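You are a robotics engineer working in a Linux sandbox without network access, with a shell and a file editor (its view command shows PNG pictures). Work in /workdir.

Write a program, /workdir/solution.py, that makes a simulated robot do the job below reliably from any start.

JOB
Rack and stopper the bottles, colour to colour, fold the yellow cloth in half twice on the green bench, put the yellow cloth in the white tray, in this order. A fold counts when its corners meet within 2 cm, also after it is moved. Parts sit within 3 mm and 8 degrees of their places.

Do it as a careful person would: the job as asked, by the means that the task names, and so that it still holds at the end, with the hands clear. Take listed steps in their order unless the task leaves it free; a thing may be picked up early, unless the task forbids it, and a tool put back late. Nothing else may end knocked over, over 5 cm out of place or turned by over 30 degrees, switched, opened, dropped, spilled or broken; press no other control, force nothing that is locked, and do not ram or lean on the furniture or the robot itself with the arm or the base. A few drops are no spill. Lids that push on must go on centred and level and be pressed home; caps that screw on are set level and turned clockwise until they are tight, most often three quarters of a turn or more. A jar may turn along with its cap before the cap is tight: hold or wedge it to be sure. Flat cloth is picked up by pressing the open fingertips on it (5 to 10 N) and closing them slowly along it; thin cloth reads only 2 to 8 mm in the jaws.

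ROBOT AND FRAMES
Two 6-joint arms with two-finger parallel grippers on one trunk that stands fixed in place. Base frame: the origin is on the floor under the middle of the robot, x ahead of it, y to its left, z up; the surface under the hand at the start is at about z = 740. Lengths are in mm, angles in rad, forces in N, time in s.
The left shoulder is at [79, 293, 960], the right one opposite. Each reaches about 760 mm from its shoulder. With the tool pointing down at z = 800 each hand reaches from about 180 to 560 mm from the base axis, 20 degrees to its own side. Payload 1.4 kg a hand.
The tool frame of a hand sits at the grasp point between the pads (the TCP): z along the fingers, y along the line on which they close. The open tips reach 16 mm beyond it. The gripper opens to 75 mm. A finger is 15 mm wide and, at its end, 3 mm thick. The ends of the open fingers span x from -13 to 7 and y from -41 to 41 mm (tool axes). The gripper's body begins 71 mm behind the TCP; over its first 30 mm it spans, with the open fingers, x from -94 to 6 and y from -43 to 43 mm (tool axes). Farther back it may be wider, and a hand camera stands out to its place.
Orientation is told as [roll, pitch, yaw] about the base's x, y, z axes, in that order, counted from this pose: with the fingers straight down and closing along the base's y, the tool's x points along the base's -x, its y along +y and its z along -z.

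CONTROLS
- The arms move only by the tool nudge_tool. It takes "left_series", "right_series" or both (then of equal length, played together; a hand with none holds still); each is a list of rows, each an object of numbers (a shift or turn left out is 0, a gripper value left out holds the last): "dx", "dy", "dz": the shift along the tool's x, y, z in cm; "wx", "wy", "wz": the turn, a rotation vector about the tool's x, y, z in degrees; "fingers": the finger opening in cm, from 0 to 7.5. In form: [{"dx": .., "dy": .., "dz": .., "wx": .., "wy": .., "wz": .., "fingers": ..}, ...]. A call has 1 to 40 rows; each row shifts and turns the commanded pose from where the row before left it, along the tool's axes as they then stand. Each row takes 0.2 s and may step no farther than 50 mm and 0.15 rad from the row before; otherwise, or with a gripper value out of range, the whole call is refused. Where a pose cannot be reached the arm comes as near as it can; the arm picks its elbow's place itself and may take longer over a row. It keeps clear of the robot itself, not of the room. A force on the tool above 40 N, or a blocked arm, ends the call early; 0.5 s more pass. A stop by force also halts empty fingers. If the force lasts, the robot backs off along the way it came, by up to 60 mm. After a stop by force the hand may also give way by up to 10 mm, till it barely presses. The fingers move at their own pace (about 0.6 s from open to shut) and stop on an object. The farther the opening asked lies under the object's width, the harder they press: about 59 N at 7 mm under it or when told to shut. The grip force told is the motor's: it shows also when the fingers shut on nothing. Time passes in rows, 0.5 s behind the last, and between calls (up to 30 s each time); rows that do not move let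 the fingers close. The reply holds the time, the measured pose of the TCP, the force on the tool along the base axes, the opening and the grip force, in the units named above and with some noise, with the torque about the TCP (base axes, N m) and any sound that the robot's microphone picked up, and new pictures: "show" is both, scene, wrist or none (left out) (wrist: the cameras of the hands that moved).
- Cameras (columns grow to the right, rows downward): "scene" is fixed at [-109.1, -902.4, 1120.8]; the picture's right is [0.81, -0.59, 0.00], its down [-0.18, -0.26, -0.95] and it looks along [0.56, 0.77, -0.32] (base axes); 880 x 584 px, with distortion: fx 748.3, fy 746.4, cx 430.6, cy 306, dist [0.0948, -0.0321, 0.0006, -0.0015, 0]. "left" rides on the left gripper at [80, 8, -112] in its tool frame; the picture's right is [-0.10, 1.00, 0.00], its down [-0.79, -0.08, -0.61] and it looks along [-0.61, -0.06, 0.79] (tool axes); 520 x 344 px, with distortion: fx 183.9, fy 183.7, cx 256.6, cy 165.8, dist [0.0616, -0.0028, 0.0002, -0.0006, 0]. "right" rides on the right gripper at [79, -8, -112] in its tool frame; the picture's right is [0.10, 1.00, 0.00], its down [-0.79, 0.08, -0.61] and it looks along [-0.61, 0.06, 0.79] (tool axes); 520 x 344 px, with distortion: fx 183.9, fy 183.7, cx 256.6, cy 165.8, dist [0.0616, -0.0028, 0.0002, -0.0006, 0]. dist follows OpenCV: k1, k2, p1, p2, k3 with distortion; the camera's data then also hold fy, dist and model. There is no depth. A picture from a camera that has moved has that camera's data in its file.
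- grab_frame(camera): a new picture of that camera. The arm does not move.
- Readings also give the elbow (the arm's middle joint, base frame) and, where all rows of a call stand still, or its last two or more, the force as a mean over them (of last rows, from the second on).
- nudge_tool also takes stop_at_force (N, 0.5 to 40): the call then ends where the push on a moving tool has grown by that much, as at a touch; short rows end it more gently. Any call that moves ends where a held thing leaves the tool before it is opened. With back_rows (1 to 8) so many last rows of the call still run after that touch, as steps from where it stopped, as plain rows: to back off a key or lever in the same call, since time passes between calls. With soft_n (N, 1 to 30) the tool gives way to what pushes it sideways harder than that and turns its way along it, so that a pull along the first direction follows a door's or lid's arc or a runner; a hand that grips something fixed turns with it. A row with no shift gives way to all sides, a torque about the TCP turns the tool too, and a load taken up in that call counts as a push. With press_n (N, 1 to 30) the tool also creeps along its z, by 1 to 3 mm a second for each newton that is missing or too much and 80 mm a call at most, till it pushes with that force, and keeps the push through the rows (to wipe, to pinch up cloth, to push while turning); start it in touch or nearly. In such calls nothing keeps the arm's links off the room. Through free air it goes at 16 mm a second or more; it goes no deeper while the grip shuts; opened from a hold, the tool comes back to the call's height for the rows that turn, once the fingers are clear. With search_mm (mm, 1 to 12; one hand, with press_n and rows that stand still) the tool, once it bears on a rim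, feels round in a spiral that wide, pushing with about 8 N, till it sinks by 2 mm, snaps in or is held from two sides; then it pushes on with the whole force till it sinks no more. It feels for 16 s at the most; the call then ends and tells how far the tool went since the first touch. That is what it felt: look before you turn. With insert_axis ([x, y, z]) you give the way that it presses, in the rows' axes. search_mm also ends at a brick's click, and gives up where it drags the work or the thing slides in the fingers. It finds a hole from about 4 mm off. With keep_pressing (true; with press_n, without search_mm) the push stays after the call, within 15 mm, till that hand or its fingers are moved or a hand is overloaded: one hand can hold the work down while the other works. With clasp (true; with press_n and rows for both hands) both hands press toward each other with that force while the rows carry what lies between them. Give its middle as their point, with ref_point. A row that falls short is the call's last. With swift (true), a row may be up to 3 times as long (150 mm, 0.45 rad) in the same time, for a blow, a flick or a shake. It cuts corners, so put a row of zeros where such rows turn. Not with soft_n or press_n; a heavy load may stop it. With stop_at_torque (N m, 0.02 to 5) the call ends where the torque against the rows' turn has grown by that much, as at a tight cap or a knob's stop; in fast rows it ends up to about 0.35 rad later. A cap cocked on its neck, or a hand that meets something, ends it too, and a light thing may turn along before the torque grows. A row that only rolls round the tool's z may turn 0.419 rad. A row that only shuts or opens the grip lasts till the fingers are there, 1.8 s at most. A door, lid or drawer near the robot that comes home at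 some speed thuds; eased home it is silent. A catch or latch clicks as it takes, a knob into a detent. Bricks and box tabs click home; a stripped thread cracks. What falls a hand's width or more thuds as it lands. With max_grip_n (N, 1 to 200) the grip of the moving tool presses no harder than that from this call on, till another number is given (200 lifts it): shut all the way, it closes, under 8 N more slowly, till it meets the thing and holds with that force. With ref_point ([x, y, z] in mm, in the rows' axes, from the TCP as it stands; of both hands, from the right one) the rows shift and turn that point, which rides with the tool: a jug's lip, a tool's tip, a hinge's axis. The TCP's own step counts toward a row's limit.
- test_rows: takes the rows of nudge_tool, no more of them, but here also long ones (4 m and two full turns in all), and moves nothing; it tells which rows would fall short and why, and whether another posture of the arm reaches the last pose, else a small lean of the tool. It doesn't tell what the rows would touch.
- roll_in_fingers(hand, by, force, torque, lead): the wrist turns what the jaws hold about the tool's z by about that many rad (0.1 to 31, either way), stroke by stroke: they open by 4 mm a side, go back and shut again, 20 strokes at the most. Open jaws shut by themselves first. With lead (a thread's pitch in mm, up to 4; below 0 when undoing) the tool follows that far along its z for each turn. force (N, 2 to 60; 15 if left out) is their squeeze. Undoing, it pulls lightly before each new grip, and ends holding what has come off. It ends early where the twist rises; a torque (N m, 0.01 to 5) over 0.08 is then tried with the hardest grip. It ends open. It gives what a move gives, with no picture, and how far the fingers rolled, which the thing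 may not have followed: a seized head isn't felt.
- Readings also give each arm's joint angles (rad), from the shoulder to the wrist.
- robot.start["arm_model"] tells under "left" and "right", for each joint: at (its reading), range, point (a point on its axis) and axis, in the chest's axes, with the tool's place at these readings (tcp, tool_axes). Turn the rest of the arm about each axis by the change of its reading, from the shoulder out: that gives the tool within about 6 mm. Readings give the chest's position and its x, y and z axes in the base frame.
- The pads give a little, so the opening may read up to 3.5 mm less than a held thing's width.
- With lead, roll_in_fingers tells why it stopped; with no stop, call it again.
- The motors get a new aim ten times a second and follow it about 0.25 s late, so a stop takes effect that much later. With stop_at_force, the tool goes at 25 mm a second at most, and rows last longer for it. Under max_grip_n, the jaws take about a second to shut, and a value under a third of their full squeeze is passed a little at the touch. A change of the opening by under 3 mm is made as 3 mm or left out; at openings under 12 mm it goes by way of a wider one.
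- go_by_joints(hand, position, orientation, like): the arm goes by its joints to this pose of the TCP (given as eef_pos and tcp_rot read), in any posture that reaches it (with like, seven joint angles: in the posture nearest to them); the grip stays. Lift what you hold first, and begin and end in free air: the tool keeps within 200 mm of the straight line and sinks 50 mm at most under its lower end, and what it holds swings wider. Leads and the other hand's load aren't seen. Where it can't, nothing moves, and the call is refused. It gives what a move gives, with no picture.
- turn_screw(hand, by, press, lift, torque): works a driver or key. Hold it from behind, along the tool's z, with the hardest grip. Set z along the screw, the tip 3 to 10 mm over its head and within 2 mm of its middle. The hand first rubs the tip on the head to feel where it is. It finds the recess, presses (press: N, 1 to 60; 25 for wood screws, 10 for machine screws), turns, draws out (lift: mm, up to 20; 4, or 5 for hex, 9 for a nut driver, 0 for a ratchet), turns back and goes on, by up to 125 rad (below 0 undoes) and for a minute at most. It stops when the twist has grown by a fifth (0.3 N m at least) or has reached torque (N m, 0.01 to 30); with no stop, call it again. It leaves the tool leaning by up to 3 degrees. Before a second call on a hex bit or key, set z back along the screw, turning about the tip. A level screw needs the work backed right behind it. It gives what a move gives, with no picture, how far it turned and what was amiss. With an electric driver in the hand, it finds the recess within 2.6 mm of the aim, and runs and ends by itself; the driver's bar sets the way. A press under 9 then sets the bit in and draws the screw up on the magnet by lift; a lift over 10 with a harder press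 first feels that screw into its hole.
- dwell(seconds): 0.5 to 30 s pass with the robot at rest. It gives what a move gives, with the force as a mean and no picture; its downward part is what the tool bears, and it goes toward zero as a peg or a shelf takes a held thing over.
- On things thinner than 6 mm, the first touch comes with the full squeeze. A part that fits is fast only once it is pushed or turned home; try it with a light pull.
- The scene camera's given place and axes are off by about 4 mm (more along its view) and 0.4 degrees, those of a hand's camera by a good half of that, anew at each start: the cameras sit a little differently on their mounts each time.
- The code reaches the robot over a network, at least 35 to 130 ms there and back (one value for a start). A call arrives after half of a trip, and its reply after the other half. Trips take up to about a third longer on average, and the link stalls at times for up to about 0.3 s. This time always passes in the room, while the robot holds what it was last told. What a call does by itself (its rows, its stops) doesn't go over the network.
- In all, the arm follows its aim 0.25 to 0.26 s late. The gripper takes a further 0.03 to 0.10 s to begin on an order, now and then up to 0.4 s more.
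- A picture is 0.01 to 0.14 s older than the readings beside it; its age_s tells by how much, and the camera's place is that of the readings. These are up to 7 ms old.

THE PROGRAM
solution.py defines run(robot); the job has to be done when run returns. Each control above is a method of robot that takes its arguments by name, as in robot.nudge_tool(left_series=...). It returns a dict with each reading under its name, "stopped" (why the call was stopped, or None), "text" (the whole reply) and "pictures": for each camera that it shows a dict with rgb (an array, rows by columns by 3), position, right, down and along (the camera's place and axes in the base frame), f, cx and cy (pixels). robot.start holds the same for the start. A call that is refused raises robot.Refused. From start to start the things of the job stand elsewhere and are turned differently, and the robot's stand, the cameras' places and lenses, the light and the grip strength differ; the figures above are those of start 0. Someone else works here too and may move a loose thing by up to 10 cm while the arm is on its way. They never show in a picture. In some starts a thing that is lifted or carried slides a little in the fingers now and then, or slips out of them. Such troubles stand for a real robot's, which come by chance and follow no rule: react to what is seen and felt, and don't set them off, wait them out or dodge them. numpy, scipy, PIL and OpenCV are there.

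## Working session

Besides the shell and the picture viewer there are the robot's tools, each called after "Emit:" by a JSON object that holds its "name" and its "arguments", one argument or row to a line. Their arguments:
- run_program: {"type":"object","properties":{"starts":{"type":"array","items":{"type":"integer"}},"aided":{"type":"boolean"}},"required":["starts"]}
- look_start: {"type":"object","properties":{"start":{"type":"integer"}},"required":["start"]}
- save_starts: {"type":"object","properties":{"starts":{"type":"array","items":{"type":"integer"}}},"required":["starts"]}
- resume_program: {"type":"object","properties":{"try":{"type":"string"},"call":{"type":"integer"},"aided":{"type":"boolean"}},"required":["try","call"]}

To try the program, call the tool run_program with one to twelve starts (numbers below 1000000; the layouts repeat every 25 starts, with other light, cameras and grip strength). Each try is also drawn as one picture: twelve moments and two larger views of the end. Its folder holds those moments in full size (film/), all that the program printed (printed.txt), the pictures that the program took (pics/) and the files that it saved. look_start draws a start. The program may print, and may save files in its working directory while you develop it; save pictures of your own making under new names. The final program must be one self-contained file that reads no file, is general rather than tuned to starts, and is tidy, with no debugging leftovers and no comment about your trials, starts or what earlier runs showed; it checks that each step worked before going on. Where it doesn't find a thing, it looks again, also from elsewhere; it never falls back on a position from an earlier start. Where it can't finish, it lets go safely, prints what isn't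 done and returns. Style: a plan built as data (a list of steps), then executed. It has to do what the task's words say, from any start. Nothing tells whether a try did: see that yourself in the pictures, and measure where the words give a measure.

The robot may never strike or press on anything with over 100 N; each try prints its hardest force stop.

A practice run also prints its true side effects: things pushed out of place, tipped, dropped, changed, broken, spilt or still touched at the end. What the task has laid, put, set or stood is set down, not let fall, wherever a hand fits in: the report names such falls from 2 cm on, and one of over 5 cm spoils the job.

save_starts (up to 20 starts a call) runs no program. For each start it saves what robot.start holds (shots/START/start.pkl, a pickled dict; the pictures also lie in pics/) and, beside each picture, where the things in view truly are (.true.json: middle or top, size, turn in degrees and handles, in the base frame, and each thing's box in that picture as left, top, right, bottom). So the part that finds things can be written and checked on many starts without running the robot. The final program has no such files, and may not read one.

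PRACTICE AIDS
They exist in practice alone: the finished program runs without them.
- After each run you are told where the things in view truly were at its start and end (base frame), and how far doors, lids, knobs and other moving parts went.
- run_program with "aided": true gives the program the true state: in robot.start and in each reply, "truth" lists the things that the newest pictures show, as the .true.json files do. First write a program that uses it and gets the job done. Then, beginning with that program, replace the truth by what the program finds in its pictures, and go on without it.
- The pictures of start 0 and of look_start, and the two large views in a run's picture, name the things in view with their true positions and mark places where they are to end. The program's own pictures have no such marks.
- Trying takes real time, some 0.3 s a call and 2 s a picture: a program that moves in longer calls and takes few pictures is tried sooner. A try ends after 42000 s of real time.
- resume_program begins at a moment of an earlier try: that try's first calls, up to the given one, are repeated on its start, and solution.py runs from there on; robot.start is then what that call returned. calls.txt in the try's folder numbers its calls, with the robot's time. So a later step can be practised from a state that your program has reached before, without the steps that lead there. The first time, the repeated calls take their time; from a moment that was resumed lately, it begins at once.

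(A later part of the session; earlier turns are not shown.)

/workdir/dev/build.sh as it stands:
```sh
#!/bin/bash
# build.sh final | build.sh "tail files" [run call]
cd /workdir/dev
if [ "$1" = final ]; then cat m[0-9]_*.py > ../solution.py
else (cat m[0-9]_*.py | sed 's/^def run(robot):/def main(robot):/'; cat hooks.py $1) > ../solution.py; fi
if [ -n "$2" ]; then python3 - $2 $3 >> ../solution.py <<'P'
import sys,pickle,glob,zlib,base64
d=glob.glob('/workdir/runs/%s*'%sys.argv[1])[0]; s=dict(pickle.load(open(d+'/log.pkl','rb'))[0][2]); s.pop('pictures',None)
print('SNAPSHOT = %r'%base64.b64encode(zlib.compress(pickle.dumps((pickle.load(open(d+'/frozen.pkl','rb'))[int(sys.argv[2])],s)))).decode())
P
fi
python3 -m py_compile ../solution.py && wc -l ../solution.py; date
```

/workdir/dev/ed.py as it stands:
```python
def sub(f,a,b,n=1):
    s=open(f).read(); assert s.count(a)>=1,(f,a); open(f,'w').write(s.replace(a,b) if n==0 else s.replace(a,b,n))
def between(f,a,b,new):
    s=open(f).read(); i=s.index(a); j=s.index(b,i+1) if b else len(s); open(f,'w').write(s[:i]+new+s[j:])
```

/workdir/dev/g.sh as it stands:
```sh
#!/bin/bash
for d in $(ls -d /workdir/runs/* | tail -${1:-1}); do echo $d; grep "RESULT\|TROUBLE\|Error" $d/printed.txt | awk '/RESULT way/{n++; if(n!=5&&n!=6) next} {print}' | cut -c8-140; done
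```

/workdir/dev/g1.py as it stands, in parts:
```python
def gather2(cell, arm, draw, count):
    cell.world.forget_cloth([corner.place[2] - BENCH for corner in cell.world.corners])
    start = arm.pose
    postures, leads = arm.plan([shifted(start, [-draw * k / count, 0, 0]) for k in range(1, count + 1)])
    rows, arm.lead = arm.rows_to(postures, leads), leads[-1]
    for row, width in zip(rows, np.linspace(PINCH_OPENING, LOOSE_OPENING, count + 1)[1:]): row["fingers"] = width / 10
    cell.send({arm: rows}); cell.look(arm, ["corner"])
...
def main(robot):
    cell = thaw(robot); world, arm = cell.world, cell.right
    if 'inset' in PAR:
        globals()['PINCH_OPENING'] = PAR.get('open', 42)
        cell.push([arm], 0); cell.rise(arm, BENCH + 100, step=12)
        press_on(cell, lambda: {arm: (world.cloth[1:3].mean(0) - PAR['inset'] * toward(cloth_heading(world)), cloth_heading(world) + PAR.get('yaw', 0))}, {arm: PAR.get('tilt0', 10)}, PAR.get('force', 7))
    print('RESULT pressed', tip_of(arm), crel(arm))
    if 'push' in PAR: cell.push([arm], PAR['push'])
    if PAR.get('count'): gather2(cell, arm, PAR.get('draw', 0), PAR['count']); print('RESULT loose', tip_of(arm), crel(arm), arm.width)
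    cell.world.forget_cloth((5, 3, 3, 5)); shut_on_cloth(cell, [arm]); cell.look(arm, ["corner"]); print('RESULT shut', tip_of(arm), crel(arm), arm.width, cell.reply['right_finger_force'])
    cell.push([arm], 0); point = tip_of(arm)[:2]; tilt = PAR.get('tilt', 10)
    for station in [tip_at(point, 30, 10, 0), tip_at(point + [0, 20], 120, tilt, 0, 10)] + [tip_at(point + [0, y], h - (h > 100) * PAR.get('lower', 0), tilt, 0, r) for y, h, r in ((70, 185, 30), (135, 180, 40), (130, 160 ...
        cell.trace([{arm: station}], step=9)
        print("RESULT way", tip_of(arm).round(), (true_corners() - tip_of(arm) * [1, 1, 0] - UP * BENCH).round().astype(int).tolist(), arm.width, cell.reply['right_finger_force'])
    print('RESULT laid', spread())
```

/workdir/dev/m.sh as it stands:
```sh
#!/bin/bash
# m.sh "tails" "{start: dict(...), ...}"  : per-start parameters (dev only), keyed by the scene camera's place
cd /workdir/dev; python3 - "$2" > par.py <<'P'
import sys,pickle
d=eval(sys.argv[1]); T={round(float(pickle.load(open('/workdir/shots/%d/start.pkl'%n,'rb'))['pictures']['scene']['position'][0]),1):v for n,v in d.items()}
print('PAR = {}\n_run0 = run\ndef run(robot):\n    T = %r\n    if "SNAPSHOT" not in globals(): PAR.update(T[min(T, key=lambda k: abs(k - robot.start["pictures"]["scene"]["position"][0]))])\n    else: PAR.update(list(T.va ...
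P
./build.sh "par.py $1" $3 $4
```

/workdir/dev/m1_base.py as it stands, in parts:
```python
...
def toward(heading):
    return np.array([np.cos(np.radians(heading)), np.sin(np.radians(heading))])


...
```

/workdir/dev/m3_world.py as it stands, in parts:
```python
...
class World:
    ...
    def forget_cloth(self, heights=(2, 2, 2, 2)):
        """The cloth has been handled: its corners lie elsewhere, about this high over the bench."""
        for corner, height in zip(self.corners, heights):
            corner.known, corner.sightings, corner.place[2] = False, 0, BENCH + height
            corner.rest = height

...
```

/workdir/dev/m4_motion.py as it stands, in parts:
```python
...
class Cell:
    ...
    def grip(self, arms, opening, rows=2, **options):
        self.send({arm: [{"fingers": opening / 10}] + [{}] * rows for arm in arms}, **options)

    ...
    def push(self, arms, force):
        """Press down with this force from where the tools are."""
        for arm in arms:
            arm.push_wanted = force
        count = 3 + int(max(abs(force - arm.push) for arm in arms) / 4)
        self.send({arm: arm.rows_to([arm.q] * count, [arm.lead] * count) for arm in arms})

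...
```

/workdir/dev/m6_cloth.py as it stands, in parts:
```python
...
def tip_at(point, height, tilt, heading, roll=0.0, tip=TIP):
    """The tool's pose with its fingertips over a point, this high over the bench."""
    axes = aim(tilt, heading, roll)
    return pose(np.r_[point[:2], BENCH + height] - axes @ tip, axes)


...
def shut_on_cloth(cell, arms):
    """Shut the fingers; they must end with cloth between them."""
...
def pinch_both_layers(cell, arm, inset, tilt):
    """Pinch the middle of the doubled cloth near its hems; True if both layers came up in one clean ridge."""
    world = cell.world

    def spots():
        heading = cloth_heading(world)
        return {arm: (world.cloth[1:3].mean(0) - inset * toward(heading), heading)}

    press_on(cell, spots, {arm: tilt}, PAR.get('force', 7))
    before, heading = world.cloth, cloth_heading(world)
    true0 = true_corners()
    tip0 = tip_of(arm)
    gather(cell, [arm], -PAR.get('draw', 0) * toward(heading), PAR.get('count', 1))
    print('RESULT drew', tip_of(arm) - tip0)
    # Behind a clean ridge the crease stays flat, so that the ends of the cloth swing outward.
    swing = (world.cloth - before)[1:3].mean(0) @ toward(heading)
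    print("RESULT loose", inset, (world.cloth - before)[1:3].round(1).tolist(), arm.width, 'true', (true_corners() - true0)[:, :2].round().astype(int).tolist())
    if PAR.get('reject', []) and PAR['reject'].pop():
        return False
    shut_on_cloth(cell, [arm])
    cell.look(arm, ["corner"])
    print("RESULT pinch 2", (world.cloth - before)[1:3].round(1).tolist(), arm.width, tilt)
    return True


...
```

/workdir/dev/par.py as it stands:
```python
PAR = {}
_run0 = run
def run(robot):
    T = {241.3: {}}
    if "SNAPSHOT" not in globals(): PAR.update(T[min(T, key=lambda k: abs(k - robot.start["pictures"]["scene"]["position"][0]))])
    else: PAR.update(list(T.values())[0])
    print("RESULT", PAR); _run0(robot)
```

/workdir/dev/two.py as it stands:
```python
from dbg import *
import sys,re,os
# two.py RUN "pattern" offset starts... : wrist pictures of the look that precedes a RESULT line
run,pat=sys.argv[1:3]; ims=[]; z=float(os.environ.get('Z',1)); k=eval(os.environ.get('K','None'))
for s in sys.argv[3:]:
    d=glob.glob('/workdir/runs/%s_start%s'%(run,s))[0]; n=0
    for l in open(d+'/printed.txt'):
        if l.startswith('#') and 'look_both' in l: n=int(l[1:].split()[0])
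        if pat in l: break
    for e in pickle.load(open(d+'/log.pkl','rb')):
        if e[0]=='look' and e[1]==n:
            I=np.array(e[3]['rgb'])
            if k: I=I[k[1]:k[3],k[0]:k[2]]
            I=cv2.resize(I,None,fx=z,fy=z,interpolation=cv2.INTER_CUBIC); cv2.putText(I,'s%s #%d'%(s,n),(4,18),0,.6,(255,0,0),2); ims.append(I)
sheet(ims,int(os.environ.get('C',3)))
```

Emit:
{"name": "run_program", "arguments": {
  "starts": [3,4,5,6,7,8,9,10,11,12,13,14],
  "aided": true
}}

```text
start 3: the program ran to its end; ended at 226 s after 123 calls; force stops 0; side effects: none; picture: runs/054_start3/film.png
truly, at the start (base frame, mm): bottle rack middle [440.0, 210.0, 753.0], turned -90.0 degrees; red density bottle middle [641.0, 131.0, 783.0], turned -86.0 degrees; red stopper middle [566.0, 198.0, 765.0], turned -86.0 degrees; blue density bottle middle [631.0, 275.0, 783.0], turned -86.0 degrees; blue stopper middle [571.0, 126.0, 765.0], turned -86.0 degrees; black density bottle middle [636.0, 203.0, 783.0], turned -86.0 degrees; black stopper middle [561.0, 270.0, 765.0], turned -86.0 degrees; yellow cloth middle [514.0, -110.0, 741.0], its own corners [[367.0, -276.0, 741.0], [664.0, -279.0, 742.0], [662.0, 60.0, 741.0], [364.0, 56.0, 746.0]], 100% lying open; green bench top [520.0, -110.0, 740.0], turned -90.0 degrees; cloth tray top [510.0, -440.0, 744.0], turned -90.0 degrees
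truly, at the end (base frame, mm): bottle rack middle [440.0, 210.0, 753.0], turned -90.0 degrees; red density bottle middle [641.0, 131.0, 783.0], turned -86.0 degrees; red stopper middle [566.0, 198.0, 765.0], turned -86.0 degrees; blue density bottle middle [631.0, 275.0, 783.0], turned -86.0 degrees; blue stopper middle [571.0, 126.0, 765.0], turned -86.0 degrees; black density bottle middle [636.0, 203.0, 783.0], turned -86.0 degrees; black stopper middle [561.0, 270.0, 765.0], turned -86.0 degrees; yellow cloth middle [502.0, -440.0, 748.0], its own corners [[577.0, -370.0, 747.0], [577.0, -372.0, 745.0], [593.0, -375.0, 747.0], [589.0, -374.0, 745.0]], 27% lying open; green bench top [520.0, -110.0, 740.0], turned -90.0 degrees; cloth tray top [510.0, -440.0, 744.0], turned -90.0 degrees; white tray middle [510.0, -440.0, 752.0], turned -90.0 degrees

start 4: the program ran to its end; ended at 210 s after 119 calls; force stops 0; side effects: none; picture: runs/054_start4/film.png
truly, at the start (base frame, mm): bottle rack middle [440.0, 260.0, 753.0], turned -90.0 degrees; red density bottle middle [624.0, 176.0, 783.0], turned -89.0 degrees; red stopper middle [553.0, 247.0, 765.0], turned -89.0 degrees; blue density bottle middle [622.0, 320.0, 783.0], turned -89.0 degrees; blue stopper middle [554.0, 175.0, 765.0], turned -89.0 degrees; black density bottle middle [623.0, 248.0, 783.0], turned -89.0 degrees; black stopper middle [552.0, 319.0, 765.0], turned -89.0 degrees; yellow cloth middle [514.0, -60.0, 741.0], its own corners [[367.0, -226.0, 741.0], [664.0, -229.0, 742.0], [662.0, 110.0, 741.0], [364.0, 106.0, 746.0]], 100% lying open; green bench top [520.0, -60.0, 740.0], turned -90.0 degrees; cloth tray top [510.0, -390.0, 744.0], turned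 -90.0 degrees
truly, at the end (base frame, mm): bottle rack middle [440.0, 260.0, 753.0], turned -90.0 degrees; red density bottle middle [624.0, 176.0, 783.0], turned -89.0 degrees; red stopper middle [553.0, 247.0, 765.0], turned -89.0 degrees; blue stopper middle [554.0, 175.0, 765.0], turned -89.0 degrees; black density bottle middle [623.0, 248.0, 783.0], turned -89.0 degrees; black stopper middle [552.0, 319.0, 765.0], turned -89.0 degrees; yellow cloth middle [494.0, -407.0, 748.0], its own corners [[584.0, -347.0, 747.0], [583.0, -348.0, 745.0], [574.0, -338.0, 749.0], [569.0, -338.0, 747.0]], 27% lying open; green bench top [520.0, -60.0, 740.0], turned -90.0 degrees; cloth tray top [510.0, -390.0, 744.0], turned -90.0 degrees; white tray middle [510.0, -390.0, 752.0], turned -90.0 degrees
truly, parts that move: chest of test sheets this monday drawer slides from 0 (shut) to 260 (open) mm: 0 at the start, 0 to 0 on the way, 0 at the end

start 5: the program ran to its end; ended at 211 s after 113 calls; force stops 0; side effects: none; picture: runs/054_start5/film.png
truly, at the start (base frame, mm): bottle rack middle [440.0, 360.0, 753.0], turned -90.0 degrees; red density bottle middle [620.0, 288.0, 783.0], turned -90.0 degrees; red stopper middle [550.0, 360.0, 765.0], turned -90.0 degrees; blue density bottle middle [620.0, 432.0, 783.0], turned -90.0 degrees; blue stopper middle [550.0, 288.0, 765.0], turned -90.0 degrees; black density bottle middle [620.0, 360.0, 783.0], turned -90.0 degrees; black stopper middle [550.0, 432.0, 765.0], turned -90.0 degrees; yellow cloth middle [514.0, 40.0, 741.0], its own corners [[367.0, -126.0, 741.0], [664.0, -129.0, 742.0], [662.0, 210.0, 741.0], [364.0, 206.0, 746.0]], 100% lying open; green bench top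 [520.0, 40.0, 740.0], turned -90.0 degrees; cloth tray top [510.0, -290.0, 744.0], turned -90.0 degrees; white tray middle [510.0, -290.0, 752.0], turned -90.0 degrees
truly, at the end (base frame, mm): bottle rack middle [440.0, 360.0, 753.0], turned -90.0 degrees; red density bottle middle [620.0, 288.0, 783.0], turned -90.0 degrees; red stopper middle [550.0, 360.0, 765.0], turned -90.0 degrees; blue density bottle middle [620.0, 432.0, 783.0], turned -90.0 degrees; blue stopper middle [550.0, 288.0, 765.0], turned -90.0 degrees; black density bottle middle [620.0, 360.0, 783.0], turned -90.0 degrees; black stopper middle [550.0, 432.0, 765.0], turned -90.0 degrees; yellow cloth middle [498.0, -298.0, 749.0], its own corners [[583.0, -230.0, 747.0], [582.0, -235.0, 745.0], [588.0, -236.0, 748.0], [554.0, -219.0, 748.0]], 26% lying open; green bench top [520.0, 40.0, 740.0], turned -90.0 degrees; cloth tray top [510.0, -290.0, 744.0], turned -90.0 degrees; white tray middle [510.0, -290.0, 752.0], turned -90.0 degrees; bottle tray middle [590.0, 360.0, 748.0], turned -90.0 degrees; density bottle leaflet middle [784.0, -31.0, 873.0], turned -89.0 degrees
truly, parts that move: chest of test sheets this monday drawer slides from 0 (shut) to 260 (open) mm: 0 at the start, 0 to 0 on the way, 0 at the end; chest of test sheets this tuesday drawer slides from 0 (shut) to 260 (open) mm: 0 at the start, 0 to 0 on the way, 0 at the end

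start 6: the program ran to its end; ended at 224 s after 123 calls; force stops 0; side effects: none; picture: runs/054_start6/film.png
truly, at the start (base frame, mm): bottle rack middle [440.0, 310.0, 753.0], turned -90.0 degrees; red density bottle middle [626.0, 231.0, 783.0], turned -89.0 degrees; red stopper middle [555.0, 303.0, 765.0], turned -89.0 degrees; blue density bottle middle [624.0, 375.0, 783.0], turned -89.0 degrees; blue stopper middle [556.0, 231.0, 765.0], turned -89.0 degrees; black density bottle middle [625.0, 303.0, 783.0], turned -89.0 degrees; black stopper middle [554.0, 375.0, 765.0], turned -89.0 degrees; yellow cloth middle [514.0, -10.0, 741.0], its own corners [[367.0, -176.0, 741.0], [664.0, -179.0, 742.0], [662.0, 160.0, 741.0], [364.0, 156.0, 746.0]], 100% lying open; green bench top [520.0, -10.0, 740.0], turned -90.0 degrees; cloth tray top [510.0, -340.0, 744.0], turned -90.0 degrees; white tray middle [510.0, -340.0, 752.0], turned -90.0 degrees
truly, at the end (base frame, mm): bottle rack middle [440.0, 310.0, 753.0], turned -90.0 degrees; red density bottle middle [626.0, 231.0, 783.0], turned -89.0 degrees; red stopper middle [555.0, 303.0, 765.0], turned -89.0 degrees; blue density bottle middle [624.0, 375.0, 783.0], turned -89.0 degrees; blue stopper middle [556.0, 231.0, 765.0], turned -89.0 degrees; black density bottle middle [625.0, 303.0, 783.0], turned -89.0 degrees; yellow cloth middle [502.0, -356.0, 751.0], its own corners [[588.0, -292.0, 747.0], [596.0, -306.0, 745.0], [598.0, -313.0, 748.0], [541.0, -281.0, 748.0]], 26% lying open; green bench top [520.0, -10.0, 740.0], turned -90.0 degrees; cloth tray top [510.0, -340.0, 744.0], turned -90.0 degrees; white tray middle [510.0, -340.0, 752.0], turned -90.0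 degrees; bottle tray middle [595.0, 303.0, 748.0], turned -89.0 degrees
truly, parts that move: chest of test sheets this monday drawer slides from 0 (shut) to 260 (open) mm: 0 at the start, 0 to 0 on the way, 0 at the end

start 7: the program ran to its end; ended at 267 s after 154 calls; force stops 0; side effects: none; picture: runs/054_start7/film.png
truly, at the start (base frame, mm): bottle rack middle [440.0, 360.0, 753.0], turned -90.0 degrees; red density bottle middle [622.0, 281.0, 783.0], turned -92.0 degrees; red stopper middle [554.0, 355.0, 765.0], turned -92.0 degrees; blue density bottle middle [626.0, 425.0, 783.0], turned -92.0 degrees; blue stopper middle [552.0, 284.0, 765.0], turned -92.0 degrees; black density bottle middle [624.0, 353.0, 783.0], turned -92.0 degrees; black stopper middle [556.0, 427.0, 765.0], turned -92.0 degrees; yellow cloth middle [514.0, 40.0, 741.0], its own corners [[367.0, -126.0, 741.0], [664.0, -129.0, 742.0], [662.0, 210.0, 741.0], [364.0, 206.0, 746.0]], 100% lying open; green bench top [520.0, 40.0, 740.0], turned -90.0 degrees; cloth tray top [510.0, -290.0, 744.0], turned -90.0 degrees; white tray middle [510.0, -290.0, 752.0], turned -90.0 degrees
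truly, at the end (base frame, mm): bottle rack middle [440.0, 360.0, 753.0], turned -90.0 degrees; red density bottle middle [622.0, 281.0, 783.0], turned -92.0 degrees; blue density bottle middle [626.0, 425.0, 783.0], turned -92.0 degrees; blue stopper middle [552.0, 284.0, 765.0], turned -92.0 degrees; black density bottle middle [624.0, 353.0, 783.0], turned -92.0 degrees; black stopper middle [556.0, 427.0, 765.0], turned -92.0 degrees; yellow cloth middle [493.0, -295.0, 749.0], its own corners [[567.0, -223.0, 746.0], [574.0, -230.0, 745.0], [577.0, -224.0, 748.0], [575.0, -225.0, 746.0]], 26% lying open; green bench top [520.0, 40.0, 740.0], turned -90.0 degrees; cloth tray top [510.0, -290.0, 744.0], turned -90.0 degrees; white tray middle [510.0, -290.0, 752.0], turned -90.0 degrees; bottle tray middle [594.0, 354.0, 748.0], turned -92.0 degrees

start 8: the program ran to its end; ended at 222 s after 118 calls; force stops 0; side effects: none; picture: runs/054_start8/film.png
truly, at the start (base frame, mm): bottle rack middle [440.0, 210.0, 753.0], turned -90.0 degrees; red density bottle middle [632.0, 119.0, 783.0], turned -90.0 degrees; red stopper middle [562.0, 191.0, 765.0], turned -90.0 degrees; blue density bottle middle [631.0, 263.0, 783.0], turned -90.0 degrees; blue stopper middle [562.0, 119.0, 765.0], turned -90.0 degrees; black density bottle middle [632.0, 191.0, 783.0], turned -90.0 degrees; black stopper middle [561.0, 263.0, 765.0], turned -90.0 degrees; yellow cloth middle [514.0, -110.0, 741.0], its own corners [[367.0, -276.0, 741.0], [664.0, -279.0, 742.0], [662.0, 60.0, 741.0], [364.0, 56.0, 746.0]], 100% lying open; green bench top [520.0, -110.0, 740.0], turned -90.0 degrees; cloth tray top [510.0, -440.0, 744.0], turned -90.0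 degrees
truly, at the end (base frame, mm): bottle rack middle [440.0, 210.0, 753.0], turned -90.0 degrees; red density bottle middle [632.0, 119.0, 783.0], turned -90.0 degrees; red stopper middle [562.0, 191.0, 765.0], turned -90.0 degrees; blue density bottle middle [631.0, 263.0, 783.0], turned -90.0 degrees; blue stopper middle [562.0, 119.0, 765.0], turned -90.0 degrees; black density bottle middle [632.0, 191.0, 783.0], turned -90.0 degrees; black stopper middle [561.0, 263.0, 765.0], turned -90.0 degrees; yellow cloth middle [501.0, -446.0, 748.0], its own corners [[585.0, -381.0, 746.0], [581.0, -382.0, 745.0], [588.0, -381.0, 750.0], [586.0, -380.0, 748.0]], 26% lying open; green bench top [520.0, -110.0, 740.0], turned -90.0 degrees; cloth tray top [510.0, -440.0, 744.0], turned -90.0 degrees; white tray middle [510.0, -440.0, 752.0], turned -90.0 degrees

start 9: the program ran to its end; ended at 277 s after 169 calls; force stops 0; side effects: none; picture: runs/054_start9/film.png
truly, at the start (base frame, mm): bottle rack middle [440.0, 310.0, 753.0], turned -90.0 degrees; red density bottle middle [639.0, 221.0, 783.0], turned -87.0 degrees; red stopper middle [565.0, 289.0, 765.0], turned -87.0 degrees; blue density bottle middle [631.0, 365.0, 783.0], turned -87.0 degrees; blue stopper middle [569.0, 217.0, 765.0], turned -87.0 degrees; black density bottle middle [635.0, 293.0, 783.0], turned -87.0 degrees; black stopper middle [561.0, 361.0, 765.0], turned -87.0 degrees; yellow cloth middle [514.0, -10.0, 741.0], its own corners [[367.0, -176.0, 741.0], [664.0, -179.0, 742.0], [662.0, 160.0, 741.0], [364.0, 156.0, 746.0]], 100% lying open; green bench top [520.0, -10.0, 740.0], turned -90.0 degrees; cloth tray top [510.0, -340.0, 744.0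], turned -90.0 degrees
truly, at the end (base frame, mm): bottle rack middle [440.0, 310.0, 753.0], turned -90.0 degrees; red density bottle middle [639.0, 221.0, 783.0], turned -87.0 degrees; red stopper middle [565.0, 289.0, 765.0], turned -87.0 degrees; blue density bottle middle [631.0, 365.0, 783.0], turned -87.0 degrees; blue stopper middle [569.0, 217.0, 765.0], turned -87.0 degrees; black density bottle middle [635.0, 293.0, 783.0], turned -87.0 degrees; black stopper middle [561.0, 361.0, 765.0], turned -87.0 degrees; yellow cloth middle [502.0, -359.0, 754.0], its own corners [[584.0, -298.0, 746.0], [575.0, -299.0, 745.0], [588.0, -291.0, 748.0], [561.0, -280.0, 745.0]], 25% lying open; green bench top [520.0, -10.0, 740.0], turned -90.0 degrees; cloth tray top [510.0, -340.0, 744.0], turned -90.0 degrees; white tray middle [510.0, -340.0, 752.0], turned -90.0 degrees
truly, parts that move: chest of test sheets this monday drawer slides from 0 (shut) to 260 (open) mm: 0 at the start, 0 to 0 on the way, 0 at the end

start 10: the program ran to its end; ended at 226 s after 125 calls; force stops 0; side effects: none; picture: runs/054_start10/film.png
truly, at the start (base frame, mm): bottle rack middle [440.0, 260.0, 753.0], turned -90.0 degrees; red density bottle middle [639.0, 187.0, 783.0], turned -89.0 degrees; red stopper middle [567.0, 257.0, 765.0], turned -89.0 degrees; blue density bottle middle [635.0, 331.0, 783.0], turned -89.0 degrees; blue stopper middle [569.0, 185.0, 765.0], turned -89.0 degrees; black density bottle middle [637.0, 259.0, 783.0], turned -89.0 degrees; black stopper middle [565.0, 329.0, 765.0], turned -89.0 degrees; yellow cloth middle [514.0, -60.0, 741.0], its own corners [[367.0, -226.0, 741.0], [664.0, -229.0, 742.0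], [662.0, 110.0, 741.0], [364.0, 106.0, 746.0]], 100% lying open; green bench top [520.0, -60.0, 740.0], turned -90.0 degrees; cloth tray top [510.0, -390.0, 744.0], turned -90.0 degrees; white tray middle [510.0, -390.0, 752.0], turned -90.0 degrees
truly, at the end (base frame, mm): bottle rack middle [440.0, 260.0, 753.0], turned -90.0 degrees; red density bottle middle [639.0, 187.0, 783.0], turned -89.0 degrees; red stopper middle [567.0, 257.0, 765.0], turned -89.0 degrees; blue density bottle middle [635.0, 331.0, 783.0], turned -89.0 degrees; blue stopper middle [569.0, 185.0, 765.0], turned -89.0 degrees; black density bottle middle [637.0, 259.0, 783.0], turned -89.0 degrees; yellow cloth middle [509.0, -397.0, 748.0], its own corners [[580.0, -324.0, 746.0], [581.0, -328.0, 745.0], [597.0, -330.0, 746.0], [595.0, -330.0, 745.0]], 27% lying open; green bench top [520.0, -60.0, 740.0], turned -90.0 degrees; cloth tray top [510.0, -390.0, 744.0], turned -90.0 degrees; white tray middle [510.0, -390.0, 752.0], turned -90.0 degrees

start 11: the program ran to its end; ended at 208 s after 115 calls; force stops 0; side effects: none; picture: runs/054_start11/film.png
truly, at the start (base frame, mm): bottle rack middle [440.0, 260.0, 753.0], turned -90.0 degrees; red density bottle middle [630.0, 167.0, 783.0], turned -89.0 degrees; red stopper middle [559.0, 238.0, 765.0], turned -89.0 degrees; blue density bottle middle [627.0, 311.0, 783.0], turned -89.0 degrees; blue stopper middle [560.0, 166.0, 765.0], turned -89.0 degrees; black density bottle middle [629.0, 239.0, 783.0], turned -89.0 degrees; black stopper middle [557.0, 310.0, 765.0], turned -89.0 degrees; yellow cloth middle [514.0, -60.0, 741.0], its own corners [[367.0, -226.0, 741.0], [664.0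, -229.0, 742.0], [662.0, 110.0, 741.0], [364.0, 106.0, 746.0]], 100% lying open; green bench top [520.0, -60.0, 740.0], turned -90.0 degrees; cloth tray top [510.0, -390.0, 744.0], turned -90.0 degrees
truly, at the end (base frame, mm): bottle rack middle [440.0, 260.0, 753.0], turned -90.0 degrees; red density bottle middle [630.0, 167.0, 783.0], turned -89.0 degrees; red stopper middle [559.0, 238.0, 765.0], turned -89.0 degrees; blue density bottle middle [627.0, 311.0, 783.0], turned -89.0 degrees; blue stopper middle [560.0, 166.0, 765.0], turned -89.0 degrees; black density bottle middle [629.0, 239.0, 783.0], turned -89.0 degrees; black stopper middle [557.0, 310.0, 765.0], turned -89.0 degrees; yellow cloth middle [505.0, -391.0, 748.0], its own corners [[578.0, -321.0, 747.0], [578.0, -323.0, 745.0], [595.0, -324.0, 747.0], [591.0, -324.0, 745.0]], 27% lying open; green bench top [520.0, -60.0, 740.0], turned -90.0 degrees; cloth tray top [510.0, -390.0, 744.0], turned -90.0 degrees; white tray middle [510.0, -390.0, 752.0], turned -90.0 degrees

start 12: the program ran to its end; ended at 211 s after 113 calls; force stops 0; side effects: none; picture: runs/054_start12/film.png
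truly, at the start (base frame, mm): bottle rack middle [440.0, 260.0, 753.0], turned -90.0 degrees; red density bottle middle [644.0, 195.0, 783.0], turned -89.0 degrees; red stopper middle [573.0, 266.0, 765.0], turned -89.0 degrees; blue density bottle middle [642.0, 339.0, 783.0], turned -89.0 degrees; blue stopper middle [574.0, 194.0, 765.0], turned -89.0 degrees; black density bottle middle [643.0, 267.0, 783.0], turned -89.0 degrees; black stopper middle [572.0, 338.0, 765.0], turned -89.0 degrees; yellow cloth middle [514.0, -60.0, 741.0], its own corners [[367.0, -226.0, 741.0], [664.0, -229.0, 742.0], [662.0, 110.0, 741.0], [364.0, 106.0, 746.0]], 100% lying open; green bench top [520.0, -60.0, 740.0], turned -90.0 degrees; cloth tray top [510.0, -390.0, 744.0], turned -90.0 degrees
truly, at the end (base frame, mm): bottle rack middle [440.0, 260.0, 753.0], turned -90.0 degrees; red density bottle middle [644.0, 195.0, 783.0], turned -89.0 degrees; red stopper middle [573.0, 266.0, 765.0], turned -89.0 degrees; blue density bottle middle [642.0, 339.0, 783.0], turned -89.0 degrees; blue stopper middle [574.0, 194.0, 765.0], turned -89.0 degrees; black density bottle middle [643.0, 267.0, 783.0], turned -89.0 degrees; black stopper middle [572.0, 338.0, 765.0], turned -89.0 degrees; yellow cloth middle [496.0, -395.0, 748.0], its own corners [[579.0, -326.0, 746.0], [578.0, -333.0, 745.0], [581.0, -328.0, 750.0], [575.0, -323.0, 747.0]], 26% lying open; green bench top [520.0, -60.0, 740.0], turned -90.0 degrees; cloth tray top [510.0, -390.0, 744.0], turned -90.0 degrees; white tray middle [510.0, -390.0, 752.0], turned -90.0 degrees

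start 13: the program ran to its end; ended at 220 s after 119 calls; force stops 0; side effects: none; picture: runs/054_start13/film.png
truly, at the start (base frame, mm): bottle rack middle [440.0, 260.0, 753.0], turned -90.0 degrees; red density bottle middle [637.0, 188.0, 783.0], turned -92.0 degrees; red stopper middle [570.0, 263.0, 765.0], turned -92.0 degrees; blue density bottle middle [643.0, 332.0, 783.0], turned -92.0 degrees; blue stopper middle [567.0, 191.0, 765.0], turned -92.0 degrees; black density bottle middle [640.0, 260.0, 783.0], turned -92.0 degrees; black stopper middle [573.0, 335.0, 765.0], turned -92.0 degrees; yellow cloth middle [514.0, -60.0, 741.0], its own corners [[367.0, -226.0, 741.0], [664.0, -229.0, 742.0], [662.0, 110.0, 741.0], [364.0, 106.0, 746.0]], 100% lying open; green bench top [520.0, -60.0, 740.0], turned -90.0 degrees; cloth tray top [510.0, -390.0, 744.0], turned -90.0 degrees
truly, at the end (base frame, mm): bottle rack middle [440.0, 260.0, 753.0], turned -90.0 degrees; red density bottle middle [637.0, 188.0, 783.0], turned -92.0 degrees; red stopper middle [570.0, 263.0, 765.0], turned -92.0 degrees; blue density bottle middle [643.0, 332.0, 783.0], turned -92.0 degrees; blue stopper middle [567.0, 191.0, 765.0], turned -92.0 degrees; black density bottle middle [640.0, 260.0, 783.0], turned -92.0 degrees; black stopper middle [573.0, 335.0, 765.0], turned -92.0 degrees; yellow cloth middle [510.0, -388.0, 748.0], its own corners [[588.0, -320.0, 746.0], [587.0, -320.0, 745.0], [597.0, -321.0, 750.0], [594.0, -321.0, 748.0]], 27% lying open; green bench top [520.0, -60.0, 740.0], turned -90.0 degrees; cloth tray top [510.0, -390.0, 744.0], turned -90.0 degrees; white tray middle [510.0, -390.0, 752.0], turned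 -90.0 degrees

start 14: the program ran to its end; ended at 312 s after 203 calls; force stops 0; side effects: none; picture: runs/054_start14/film.png
truly, at the start (base frame, mm): bottle rack middle [440.0, 160.0, 753.0], turned -90.0 degrees; red density bottle middle [626.0, 81.0, 783.0], turned -91.0 degrees; red stopper middle [557.0, 154.0, 765.0], turned -91.0 degrees; blue density bottle middle [627.0, 225.0, 783.0], turned -91.0 degrees; blue stopper middle [556.0, 82.0, 765.0], turned -91.0 degrees; black density bottle middle [627.0, 153.0, 783.0], turned -91.0 degrees; black stopper middle [557.0, 226.0, 765.0], turned -91.0 degrees; yellow cloth middle [514.0, -160.0, 741.0], its own corners [[367.0, -326.0, 741.0], [664.0, -329.0, 742.0], [662.0, 10.0, 741.0], [364.0, 6.0, 746.0]], 100% lying open; green bench top [520.0, -160.0, 740.0], turned -90.0 degrees; cloth tray top [510.0, -490.0, 744.0], turned -90.0 degrees
truly, at the end (base frame, mm): bottle rack middle [440.0, 160.0, 753.0], turned -90.0 degrees; red density bottle middle [626.0, 81.0, 783.0], turned -91.0 degrees; red stopper middle [557.0, 154.0, 765.0], turned -91.0 degrees; blue density bottle middle [627.0, 225.0, 783.0], turned -91.0 degrees; blue stopper middle [556.0, 82.0, 765.0], turned -91.0 degrees; black density bottle middle [627.0, 153.0, 783.0], turned -91.0 degrees; black stopper middle [557.0, 226.0, 765.0], turned -91.0 degrees; yellow cloth middle [368.0, -217.0, 747.0], its own corners [[458.0, -164.0, 743.0], [459.0, -175.0, 741.0], [471.0, -175.0, 741.0], [447.0, -157.0, 744.0]], 26% lying open; green bench top [520.0, -160.0, 740.0], turned -90.0 degrees; cloth tray top [510.0, -490.0, 744.0], turned -90.0 degrees; white tray middle [510.0, -490.0, 752.0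], turned -90.0 degrees
```

```bash
cd /workdir && dev/c.sh 054 | cut -c1-260; grep -h "RESULT drew" runs/054*/printed.txt | tr '\n' ' ' | sed 's/RESULT drew//g'
```

```text
054/3 | {} | f1 R7,-2 L2,1 | l40 6,21 | p2 7,25 w4.1 | Q 19 [-17,6],[-12,2],[1,1] h-11 | S 23 | E 17 [-12,4],[-12,2],[4,-1]
054/4 | {span:9} | f1 R5,-3 L4,-1 | l40 6,19 | p2 4,22 w2.8 | Q 8 [-6,-1],[-3,-5],[1,-4] h-17 | S 9 | E 17 [15,-9],[14,-10],[5,0]
054/5 | {span:-7} | f1 R3,-2 L2,-1 | l40 7,20 | p2 5,24 w3.7 | Q 45 [36,-17],[37,-25],[30,-11] h-11 | S 44 | E 38 [29,-11],[28,-16],[34,-17]
054/6 | {drift:16} | f1 R7,-3 L3,-1 | l40 5,19 | p2 3,24 w4.0 | Q 27 [15,-13],[20,-18],[15,-4] h-12 | S 30 | E 65 [47,-11],[55,-25],[57,-32]
054/7 | {drift:-16} | f1 R7,-2 L4,0 | l40 10,23 | p2 10,26 w3.5 | Q 23 [-14,7],[-6,0],[6,-4] h-15 | S 22 | E 10 [-8,2],[-1,-5],[2,1] | Trying to fold the cloth in half again: cannot find the corners of the cloth. | Trying to fold the cloth in half again: the c
054/8 | {lay1:((520,160,25),(520,140,35),(430,120,35),(370,88,25),(290,10,5))} | f1 R3,-1 L2,0 | l40 7,22 | p2 6,24 w4.3 | Q 9 [-7,-3],[-5,-6],[2,-1] h-12 | S 14 | E 9 [-1,-1],[-5,-2],[2,-1]
054/9 | {} | f1 R5,-2 L2,-1 | l40 -0,19 | p2 -1,21 w2.5 | Q 65 [52,-24],[57,-31],[35,-4] h6 | S 51 | E 29 [23,-18],[14,-19],[27,-11] | Trying to fold the cloth in half again: cannot find the corners of the cloth. | Trying to fold the cloth in half again: the c
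054/10 | {span:9} | f1 R7,-1 L4,-1 | l40 7,22 | p2 6,25 w4.2 | Q 15 [-12,4],[-6,-2],[2,-1] h-11 | S 17 | E 18 [-15,6],[-14,2],[2,0]
054/11 | {span:-7} | f1 R5,-1 L3,0 | l40 6,21 | p2 7,25 w3.2 | Q 17 [-14,3],[-5,-7],[2,-3] h-17 | S 20 | E 17 [-13,3],[-13,1],[4,0]
054/12 | {drift:16} | f1 R3,-3 L3,0 | l40 6,20 | p2 6,23 w2.9 | Q 22 [6,-11],[12,-19],[3,0] h-10 | S 20 | E 11 [4,-3],[3,-10],[6,-5]
054/13 | {drift:-16} | f1 R7,-3 L4,0 | l40 5,22 | p2 6,26 w3.4 | Q 11 [-9,2],[-3,-2],[2,0] h-14 | S 14 | E 11 [-6,1],[-7,1],[3,0]
054/14 | {lay1:((520,160,25),(520,140,35),(430,120,35),(370,88,25),(290,10,5))} | f1 R0,-1 L-2,-1 | l40 13,25 | p2 19,34 w4.3 | Trying to fold the cloth in half again: cannot find the corners of the cloth. | Trying to fold the cloth in half again: cannot find 
 [-9.6  0.8  0.5]  [-12.4   1.1   1.3]  [-7.8  0.5  0.7]  [-10.4   1.4   0.3]  [-10.7   2.    0.3]  [-9.4  1.1  0.5]  [-9.   1.6  1.3]  [-9.3  1.6  1. ]  [-7.8  0.6  0.7]  [-9.6 -0.3  0.3]  [-10.7   0.9   0.6]  [-8.   0.8  0.6] 
```

```bash
cd /workdir/dev
python3 - <<'P'
from ed import *
sub('m6_cloth.py',"PAR.get('draw', 24) * toward(heading), PAR.get('count', 6)","PAR.get('draw', 0) * toward(heading), PAR.get('count', 1)")
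sub('g1.py',"    gather2(cell, arm, PAR['draw'], PAR.get('count', 6)); print","    if 'push' in PAR: cell.push([arm], PAR['push'])\n    if PAR.get('count'): gather2(cell, arm, PAR.get('draw', 0), PAR['count']); print")
sub('g1.py',"    cell.grip([arm], PAR.get('shut', 0), rows=3, max_grip_n=PAR.get('cap', 200));","    cell.world.forget_cloth((5, 3, 3, 5)); shut_on_cloth(cell, [arm]);")
sub('g1.py',"tip_at(point + [0, y], h, tilt, 0, r)","tip_at(point + [0, y], h - (h > 100) * PAR.get('lower', 0), tilt, 0, r)")
P
./m.sh g1.py "{4: dict()}" 040_start4 67
```

```text
1907 ../solution.py
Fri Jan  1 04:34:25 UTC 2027
```

Emit:
{"name": "resume_program", "arguments": {
  "try": "040_start4",
  "call": 67,
  "aided": true
}}

```text
start 4: the program ran to its end; ended at 148 s after 10 calls; force stops 0; side effects: bottle cloth is still touched; picture: runs/055_start4/film.png
truly, at the start (base frame, mm): bottle rack middle [440.0, 260.0, 753.0], turned -90.0 degrees; red density bottle middle [624.0, 176.0, 783.0], turned -89.0 degrees; red stopper middle [553.0, 247.0, 765.0], turned -89.0 degrees; blue density bottle middle [622.0, 320.0, 783.0], turned -89.0 degrees; blue stopper middle [554.0, 175.0, 765.0], turned -89.0 degrees; black density bottle middle [623.0, 248.0, 783.0], turned -89.0 degrees; black stopper middle [552.0, 319.0, 765.0], turned -89.0 degrees; yellow cloth middle [514.0, -60.0, 741.0], its own corners [[367.0, -226.0, 741.0], [664.0, -229.0, 742.0], [662.0, 110.0, 741.0], [364.0, 106.0, 746.0]], 100% lying open; green bench top [520.0, -60.0, 740.0], turned -90.0 degrees; cloth tray top [510.0, -390.0, 744.0], turned -90.0 degrees
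truly, at the end (base frame, mm): bottle rack middle [440.0, 260.0, 753.0], turned -90.0 degrees; red density bottle middle [624.0, 176.0, 783.0], turned -89.0 degrees; red stopper middle [553.0, 247.0, 765.0], turned -89.0 degrees; blue density bottle middle [622.0, 320.0, 783.0], turned -89.0 degrees; blue stopper middle [554.0, 175.0, 765.0], turned -89.0 degrees; black density bottle middle [623.0, 248.0, 783.0], turned -89.0 degrees; black stopper middle [552.0, 319.0, 765.0], turned -89.0 degrees; yellow cloth middle [378.0, -117.0, 747.0], its own corners [[466.0, -58.0, 741.0], [468.0, -72.0, 741.0], [468.0, -57.0, 744.0], [465.0, -56.0, 743.0]], 25% lying open; green bench top [520.0, -60.0, 740.0], turned -90.0 degrees; cloth tray top [510.0, -390.0, 744.0], turned -90.0 degrees; white tray middle [510.0, -390.0, 752.0], turned -90.0 degrees; density bottle leaflet middle [788.0, -33.0, 873.0], turned -89.0 degrees
```

```bash
cd /workdir/dev && ./m.sh g1.py "{4: dict(push=14)}" 040_start4 67
```

```text
1907 ../solution.py
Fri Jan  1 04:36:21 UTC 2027
```

Emit:
{"name": "resume_program", "arguments": {
  "try": "040_start4",
  "call": 67,
  "aided": true
}}

```text
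start 4: the program ran to its end; ended at 150 s after 11 calls; force stops 0; side effects: bottle cloth is still touched; picture: runs/056_start4/film.png
truly, at the start (base frame, mm): bottle rack middle [440.0, 260.0, 753.0], turned -90.0 degrees; red density bottle middle [624.0, 176.0, 783.0], turned -89.0 degrees; red stopper middle [553.0, 247.0, 765.0], turned -89.0 degrees; blue density bottle middle [622.0, 320.0, 783.0], turned -89.0 degrees; blue stopper middle [554.0, 175.0, 765.0], turned -89.0 degrees; black density bottle middle [623.0, 248.0, 783.0], turned -89.0 degrees; black stopper middle [552.0, 319.0, 765.0], turned -89.0 degrees; yellow cloth middle [514.0, -60.0, 741.0], its own corners [[367.0, -226.0, 741.0], [664.0, -229.0, 742.0], [662.0, 110.0, 741.0], [364.0, 106.0, 746.0]], 100% lying open; green bench top [520.0, -60.0, 740.0], turned -90.0 degrees; cloth tray top [510.0, -390.0, 744.0], turned -90.0 degrees
truly, at the end (base frame, mm): bottle rack middle [440.0, 260.0, 753.0], turned -90.0 degrees; red density bottle middle [624.0, 176.0, 783.0], turned -89.0 degrees; red stopper middle [553.0, 247.0, 765.0], turned -89.0 degrees; blue density bottle middle [622.0, 320.0, 783.0], turned -89.0 degrees; blue stopper middle [554.0, 175.0, 765.0], turned -89.0 degrees; black density bottle middle [623.0, 248.0, 783.0], turned -89.0 degrees; black stopper middle [552.0, 319.0, 765.0], turned -89.0 degrees; yellow cloth middle [373.0, -118.0, 749.0], its own corners [[452.0, -51.0, 741.0], [470.0, -74.0, 741.0], [461.0, -56.0, 741.0], [395.0, -45.0, 746.0]], 25% lying open; green bench top [520.0, -60.0, 740.0], turned -90.0 degrees; cloth tray top [510.0, -390.0, 744.0], turned -90.0 degrees; white tray middle [510.0, -390.0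, 752.0], turned -90.0 degrees; density bottle leaflet middle [788.0, -33.0, 873.0], turned -89.0 degrees
```

```bash
cd /workdir/dev && ./m.sh g1.py "{4: dict(inset=40,open=75,lower=16)}" 040_start4 67
```

```text
1907 ../solution.py
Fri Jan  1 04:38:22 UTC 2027
```

Emit:
{"name": "resume_program", "arguments": {
  "try": "040_start4",
  "call": 67,
  "aided": true
}}

```text
start 4: the program ran to its end; ended at 161 s after 23 calls; force stops 0; side effects: bottle cloth is still touched; picture: runs/057_start4/film.png
truly, at the start (base frame, mm): bottle rack middle [440.0, 260.0, 753.0], turned -90.0 degrees; red density bottle middle [624.0, 176.0, 783.0], turned -89.0 degrees; red stopper middle [553.0, 247.0, 765.0], turned -89.0 degrees; blue density bottle middle [622.0, 320.0, 783.0], turned -89.0 degrees; blue stopper middle [554.0, 175.0, 765.0], turned -89.0 degrees; black density bottle middle [623.0, 248.0, 783.0], turned -89.0 degrees; black stopper middle [552.0, 319.0, 765.0], turned -89.0 degrees; yellow cloth middle [514.0, -60.0, 741.0], its own corners [[367.0, -226.0, 741.0], [664.0, -229.0, 742.0], [662.0, 110.0, 741.0], [364.0, 106.0, 746.0]], 100% lying open; green bench top [520.0, -60.0, 740.0], turned -90.0 degrees; cloth tray top [510.0, -390.0, 744.0], turned -90.0 degrees
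truly, at the end (base frame, mm): bottle rack middle [440.0, 260.0, 753.0], turned -90.0 degrees; red density bottle middle [624.0, 176.0, 783.0], turned -89.0 degrees; red stopper middle [553.0, 247.0, 765.0], turned -89.0 degrees; blue density bottle middle [622.0, 320.0, 783.0], turned -89.0 degrees; blue stopper middle [554.0, 175.0, 765.0], turned -89.0 degrees; black density bottle middle [623.0, 248.0, 783.0], turned -89.0 degrees; black stopper middle [552.0, 319.0, 765.0], turned -89.0 degrees; yellow cloth middle [369.0, -133.0, 750.0], its own corners [[439.0, -66.0, 742.0], [444.0, -69.0, 741.0], [465.0, -82.0, 755.0], [423.0, -85.0, 744.0]], 24% lying open; green bench top [520.0, -60.0, 740.0], turned -90.0 degrees; cloth tray top [510.0, -390.0, 744.0], turned -90.0 degrees; white tray middle [510.0, -390.0, 752.0], turned -90.0 degrees; density bottle leaflet middle [788.0, -33.0, 873.0], turned -89.0 degrees
```

```bash
cd /workdir/dev && ./g.sh 3; grep -A12 "RESULT laid" ../runs/054_start14/printed.txt | grep -v CLOTH | cut -c1-170 | tail -8; python3 two.py 054 "RESULT pinch 2" 14 9 5
```

```text
/workdir/runs/055_start4
{}
pressed [387.1 -59.8 742.3] [[37,-166],[40,-169],[40,170],[37,171]]
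shut [387.1 -59.9 742.3] [[45,-146],[49,-146],[51,148],[47,150]] 5.0 8.9
way [387.  70. 898.] [[63, -6, 10], [60, -14, 8], [74, 26, 26], [60, -5, 10]] 3.1 51.7
way [387. -99. 866.] [[74, 49, 1], [74, 34, 1], [75, 46, 4], [73, 51, 2]] 3.1 51.7
laid at [465 -56 743] rel [[1,-2,-2],[3,-16,-2],[3,-1,1]] FAR 16
/workdir/runs/056_start4
{'push': 14}
pressed [387.1 -59.8 742.3] [[37,-166],[40,-169],[40,170],[37,171]]
shut [386.5 -60.9 741.1] [[44,-146],[48,-146],[49,147],[46,150]] 2.8 19.1
way [389.  70. 900.] [[55, 8, 8], [62, 1, 11], [58, 19, 20], [-2, 2, 10]] 2.5 18.4
way [387. -99. 865.] [[57, 74, 1], [73, 48, 1], [61, 63, 4], [-2, 78, 4]] 2.5 18.4
laid at [395 -45 746] rel [[57,-6,-5],[75,-29,-5],[66,-11,-5]] FAR 81
/workdir/runs/057_start4
{'inset': 40, 'open': 75, 'lower': 16}
pressed [385.8 -59.7 742.3] [[38,-166],[41,-169],[41,170],[38,171]]
shut [385.9 -60.2 742.3] [[55,-124],[59,-123],[56,129],[52,131]] 3.1 51.9
way [388.  72. 885.] [[48, -8, 9], [51, -18, 10], [64, 14, 30], [29, 9, 19]] 3.1 52.1
way [ 387. -100.  851.] [[51, 60, 2], [57, 56, 1], [65, 38, 3], [33, 56, 5]] 3.1 52.2
laid at [423 -85 744] rel [[16,19,-2],[21,16,-3],[42,3,11]] FAR 44
#88 167s move<rise:1014<find_cloth:1375 R[ 372.6 -303.7  910.4] t34 w24.0 F[ 0.  0. -2.] 
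#89 169s move<find_cloth:1381<check_quartered:1427 R[ 315.2 -239.5  931.1] t20 w11.9 F[ 3. -0.  0.] 
#90 170s look_both<look:982<find_cloth:1382 R[ 315.2 -239.4  931. ] t20 w11.9 F[2. 0. 0.] 
   seen XXXXXXXXXX - *[ 405 -332    9] *[ 462 -168    5] - corr [-0.5 -0.5  0.1] [ 0.2 -0.1 -0.1] 
#91 172s move<find_cloth:1381<check_quartered:1427 R[ 275.5 -214.7  930.4] t21 w11.9 F[2. 1. 2.] 
#92 173s look_both<look:982<find_cloth:1382 R[ 275.6 -214.7  930.4] t21 w11.9 F[1. 0. 0.] 
   seen XXXXXXXXXX *[ 265 -263   12] *[ 406 -332   10] [ 462 -168    5] - corr [-0.2 -0.4  0.4] [ 0. -0.  0.] 
#93 174s move<find_cloth:1381<check_quartered:1427 R[ 321.5 -227.9  929.2] t20 w11.9 F[-4.  0. -0.] 
```

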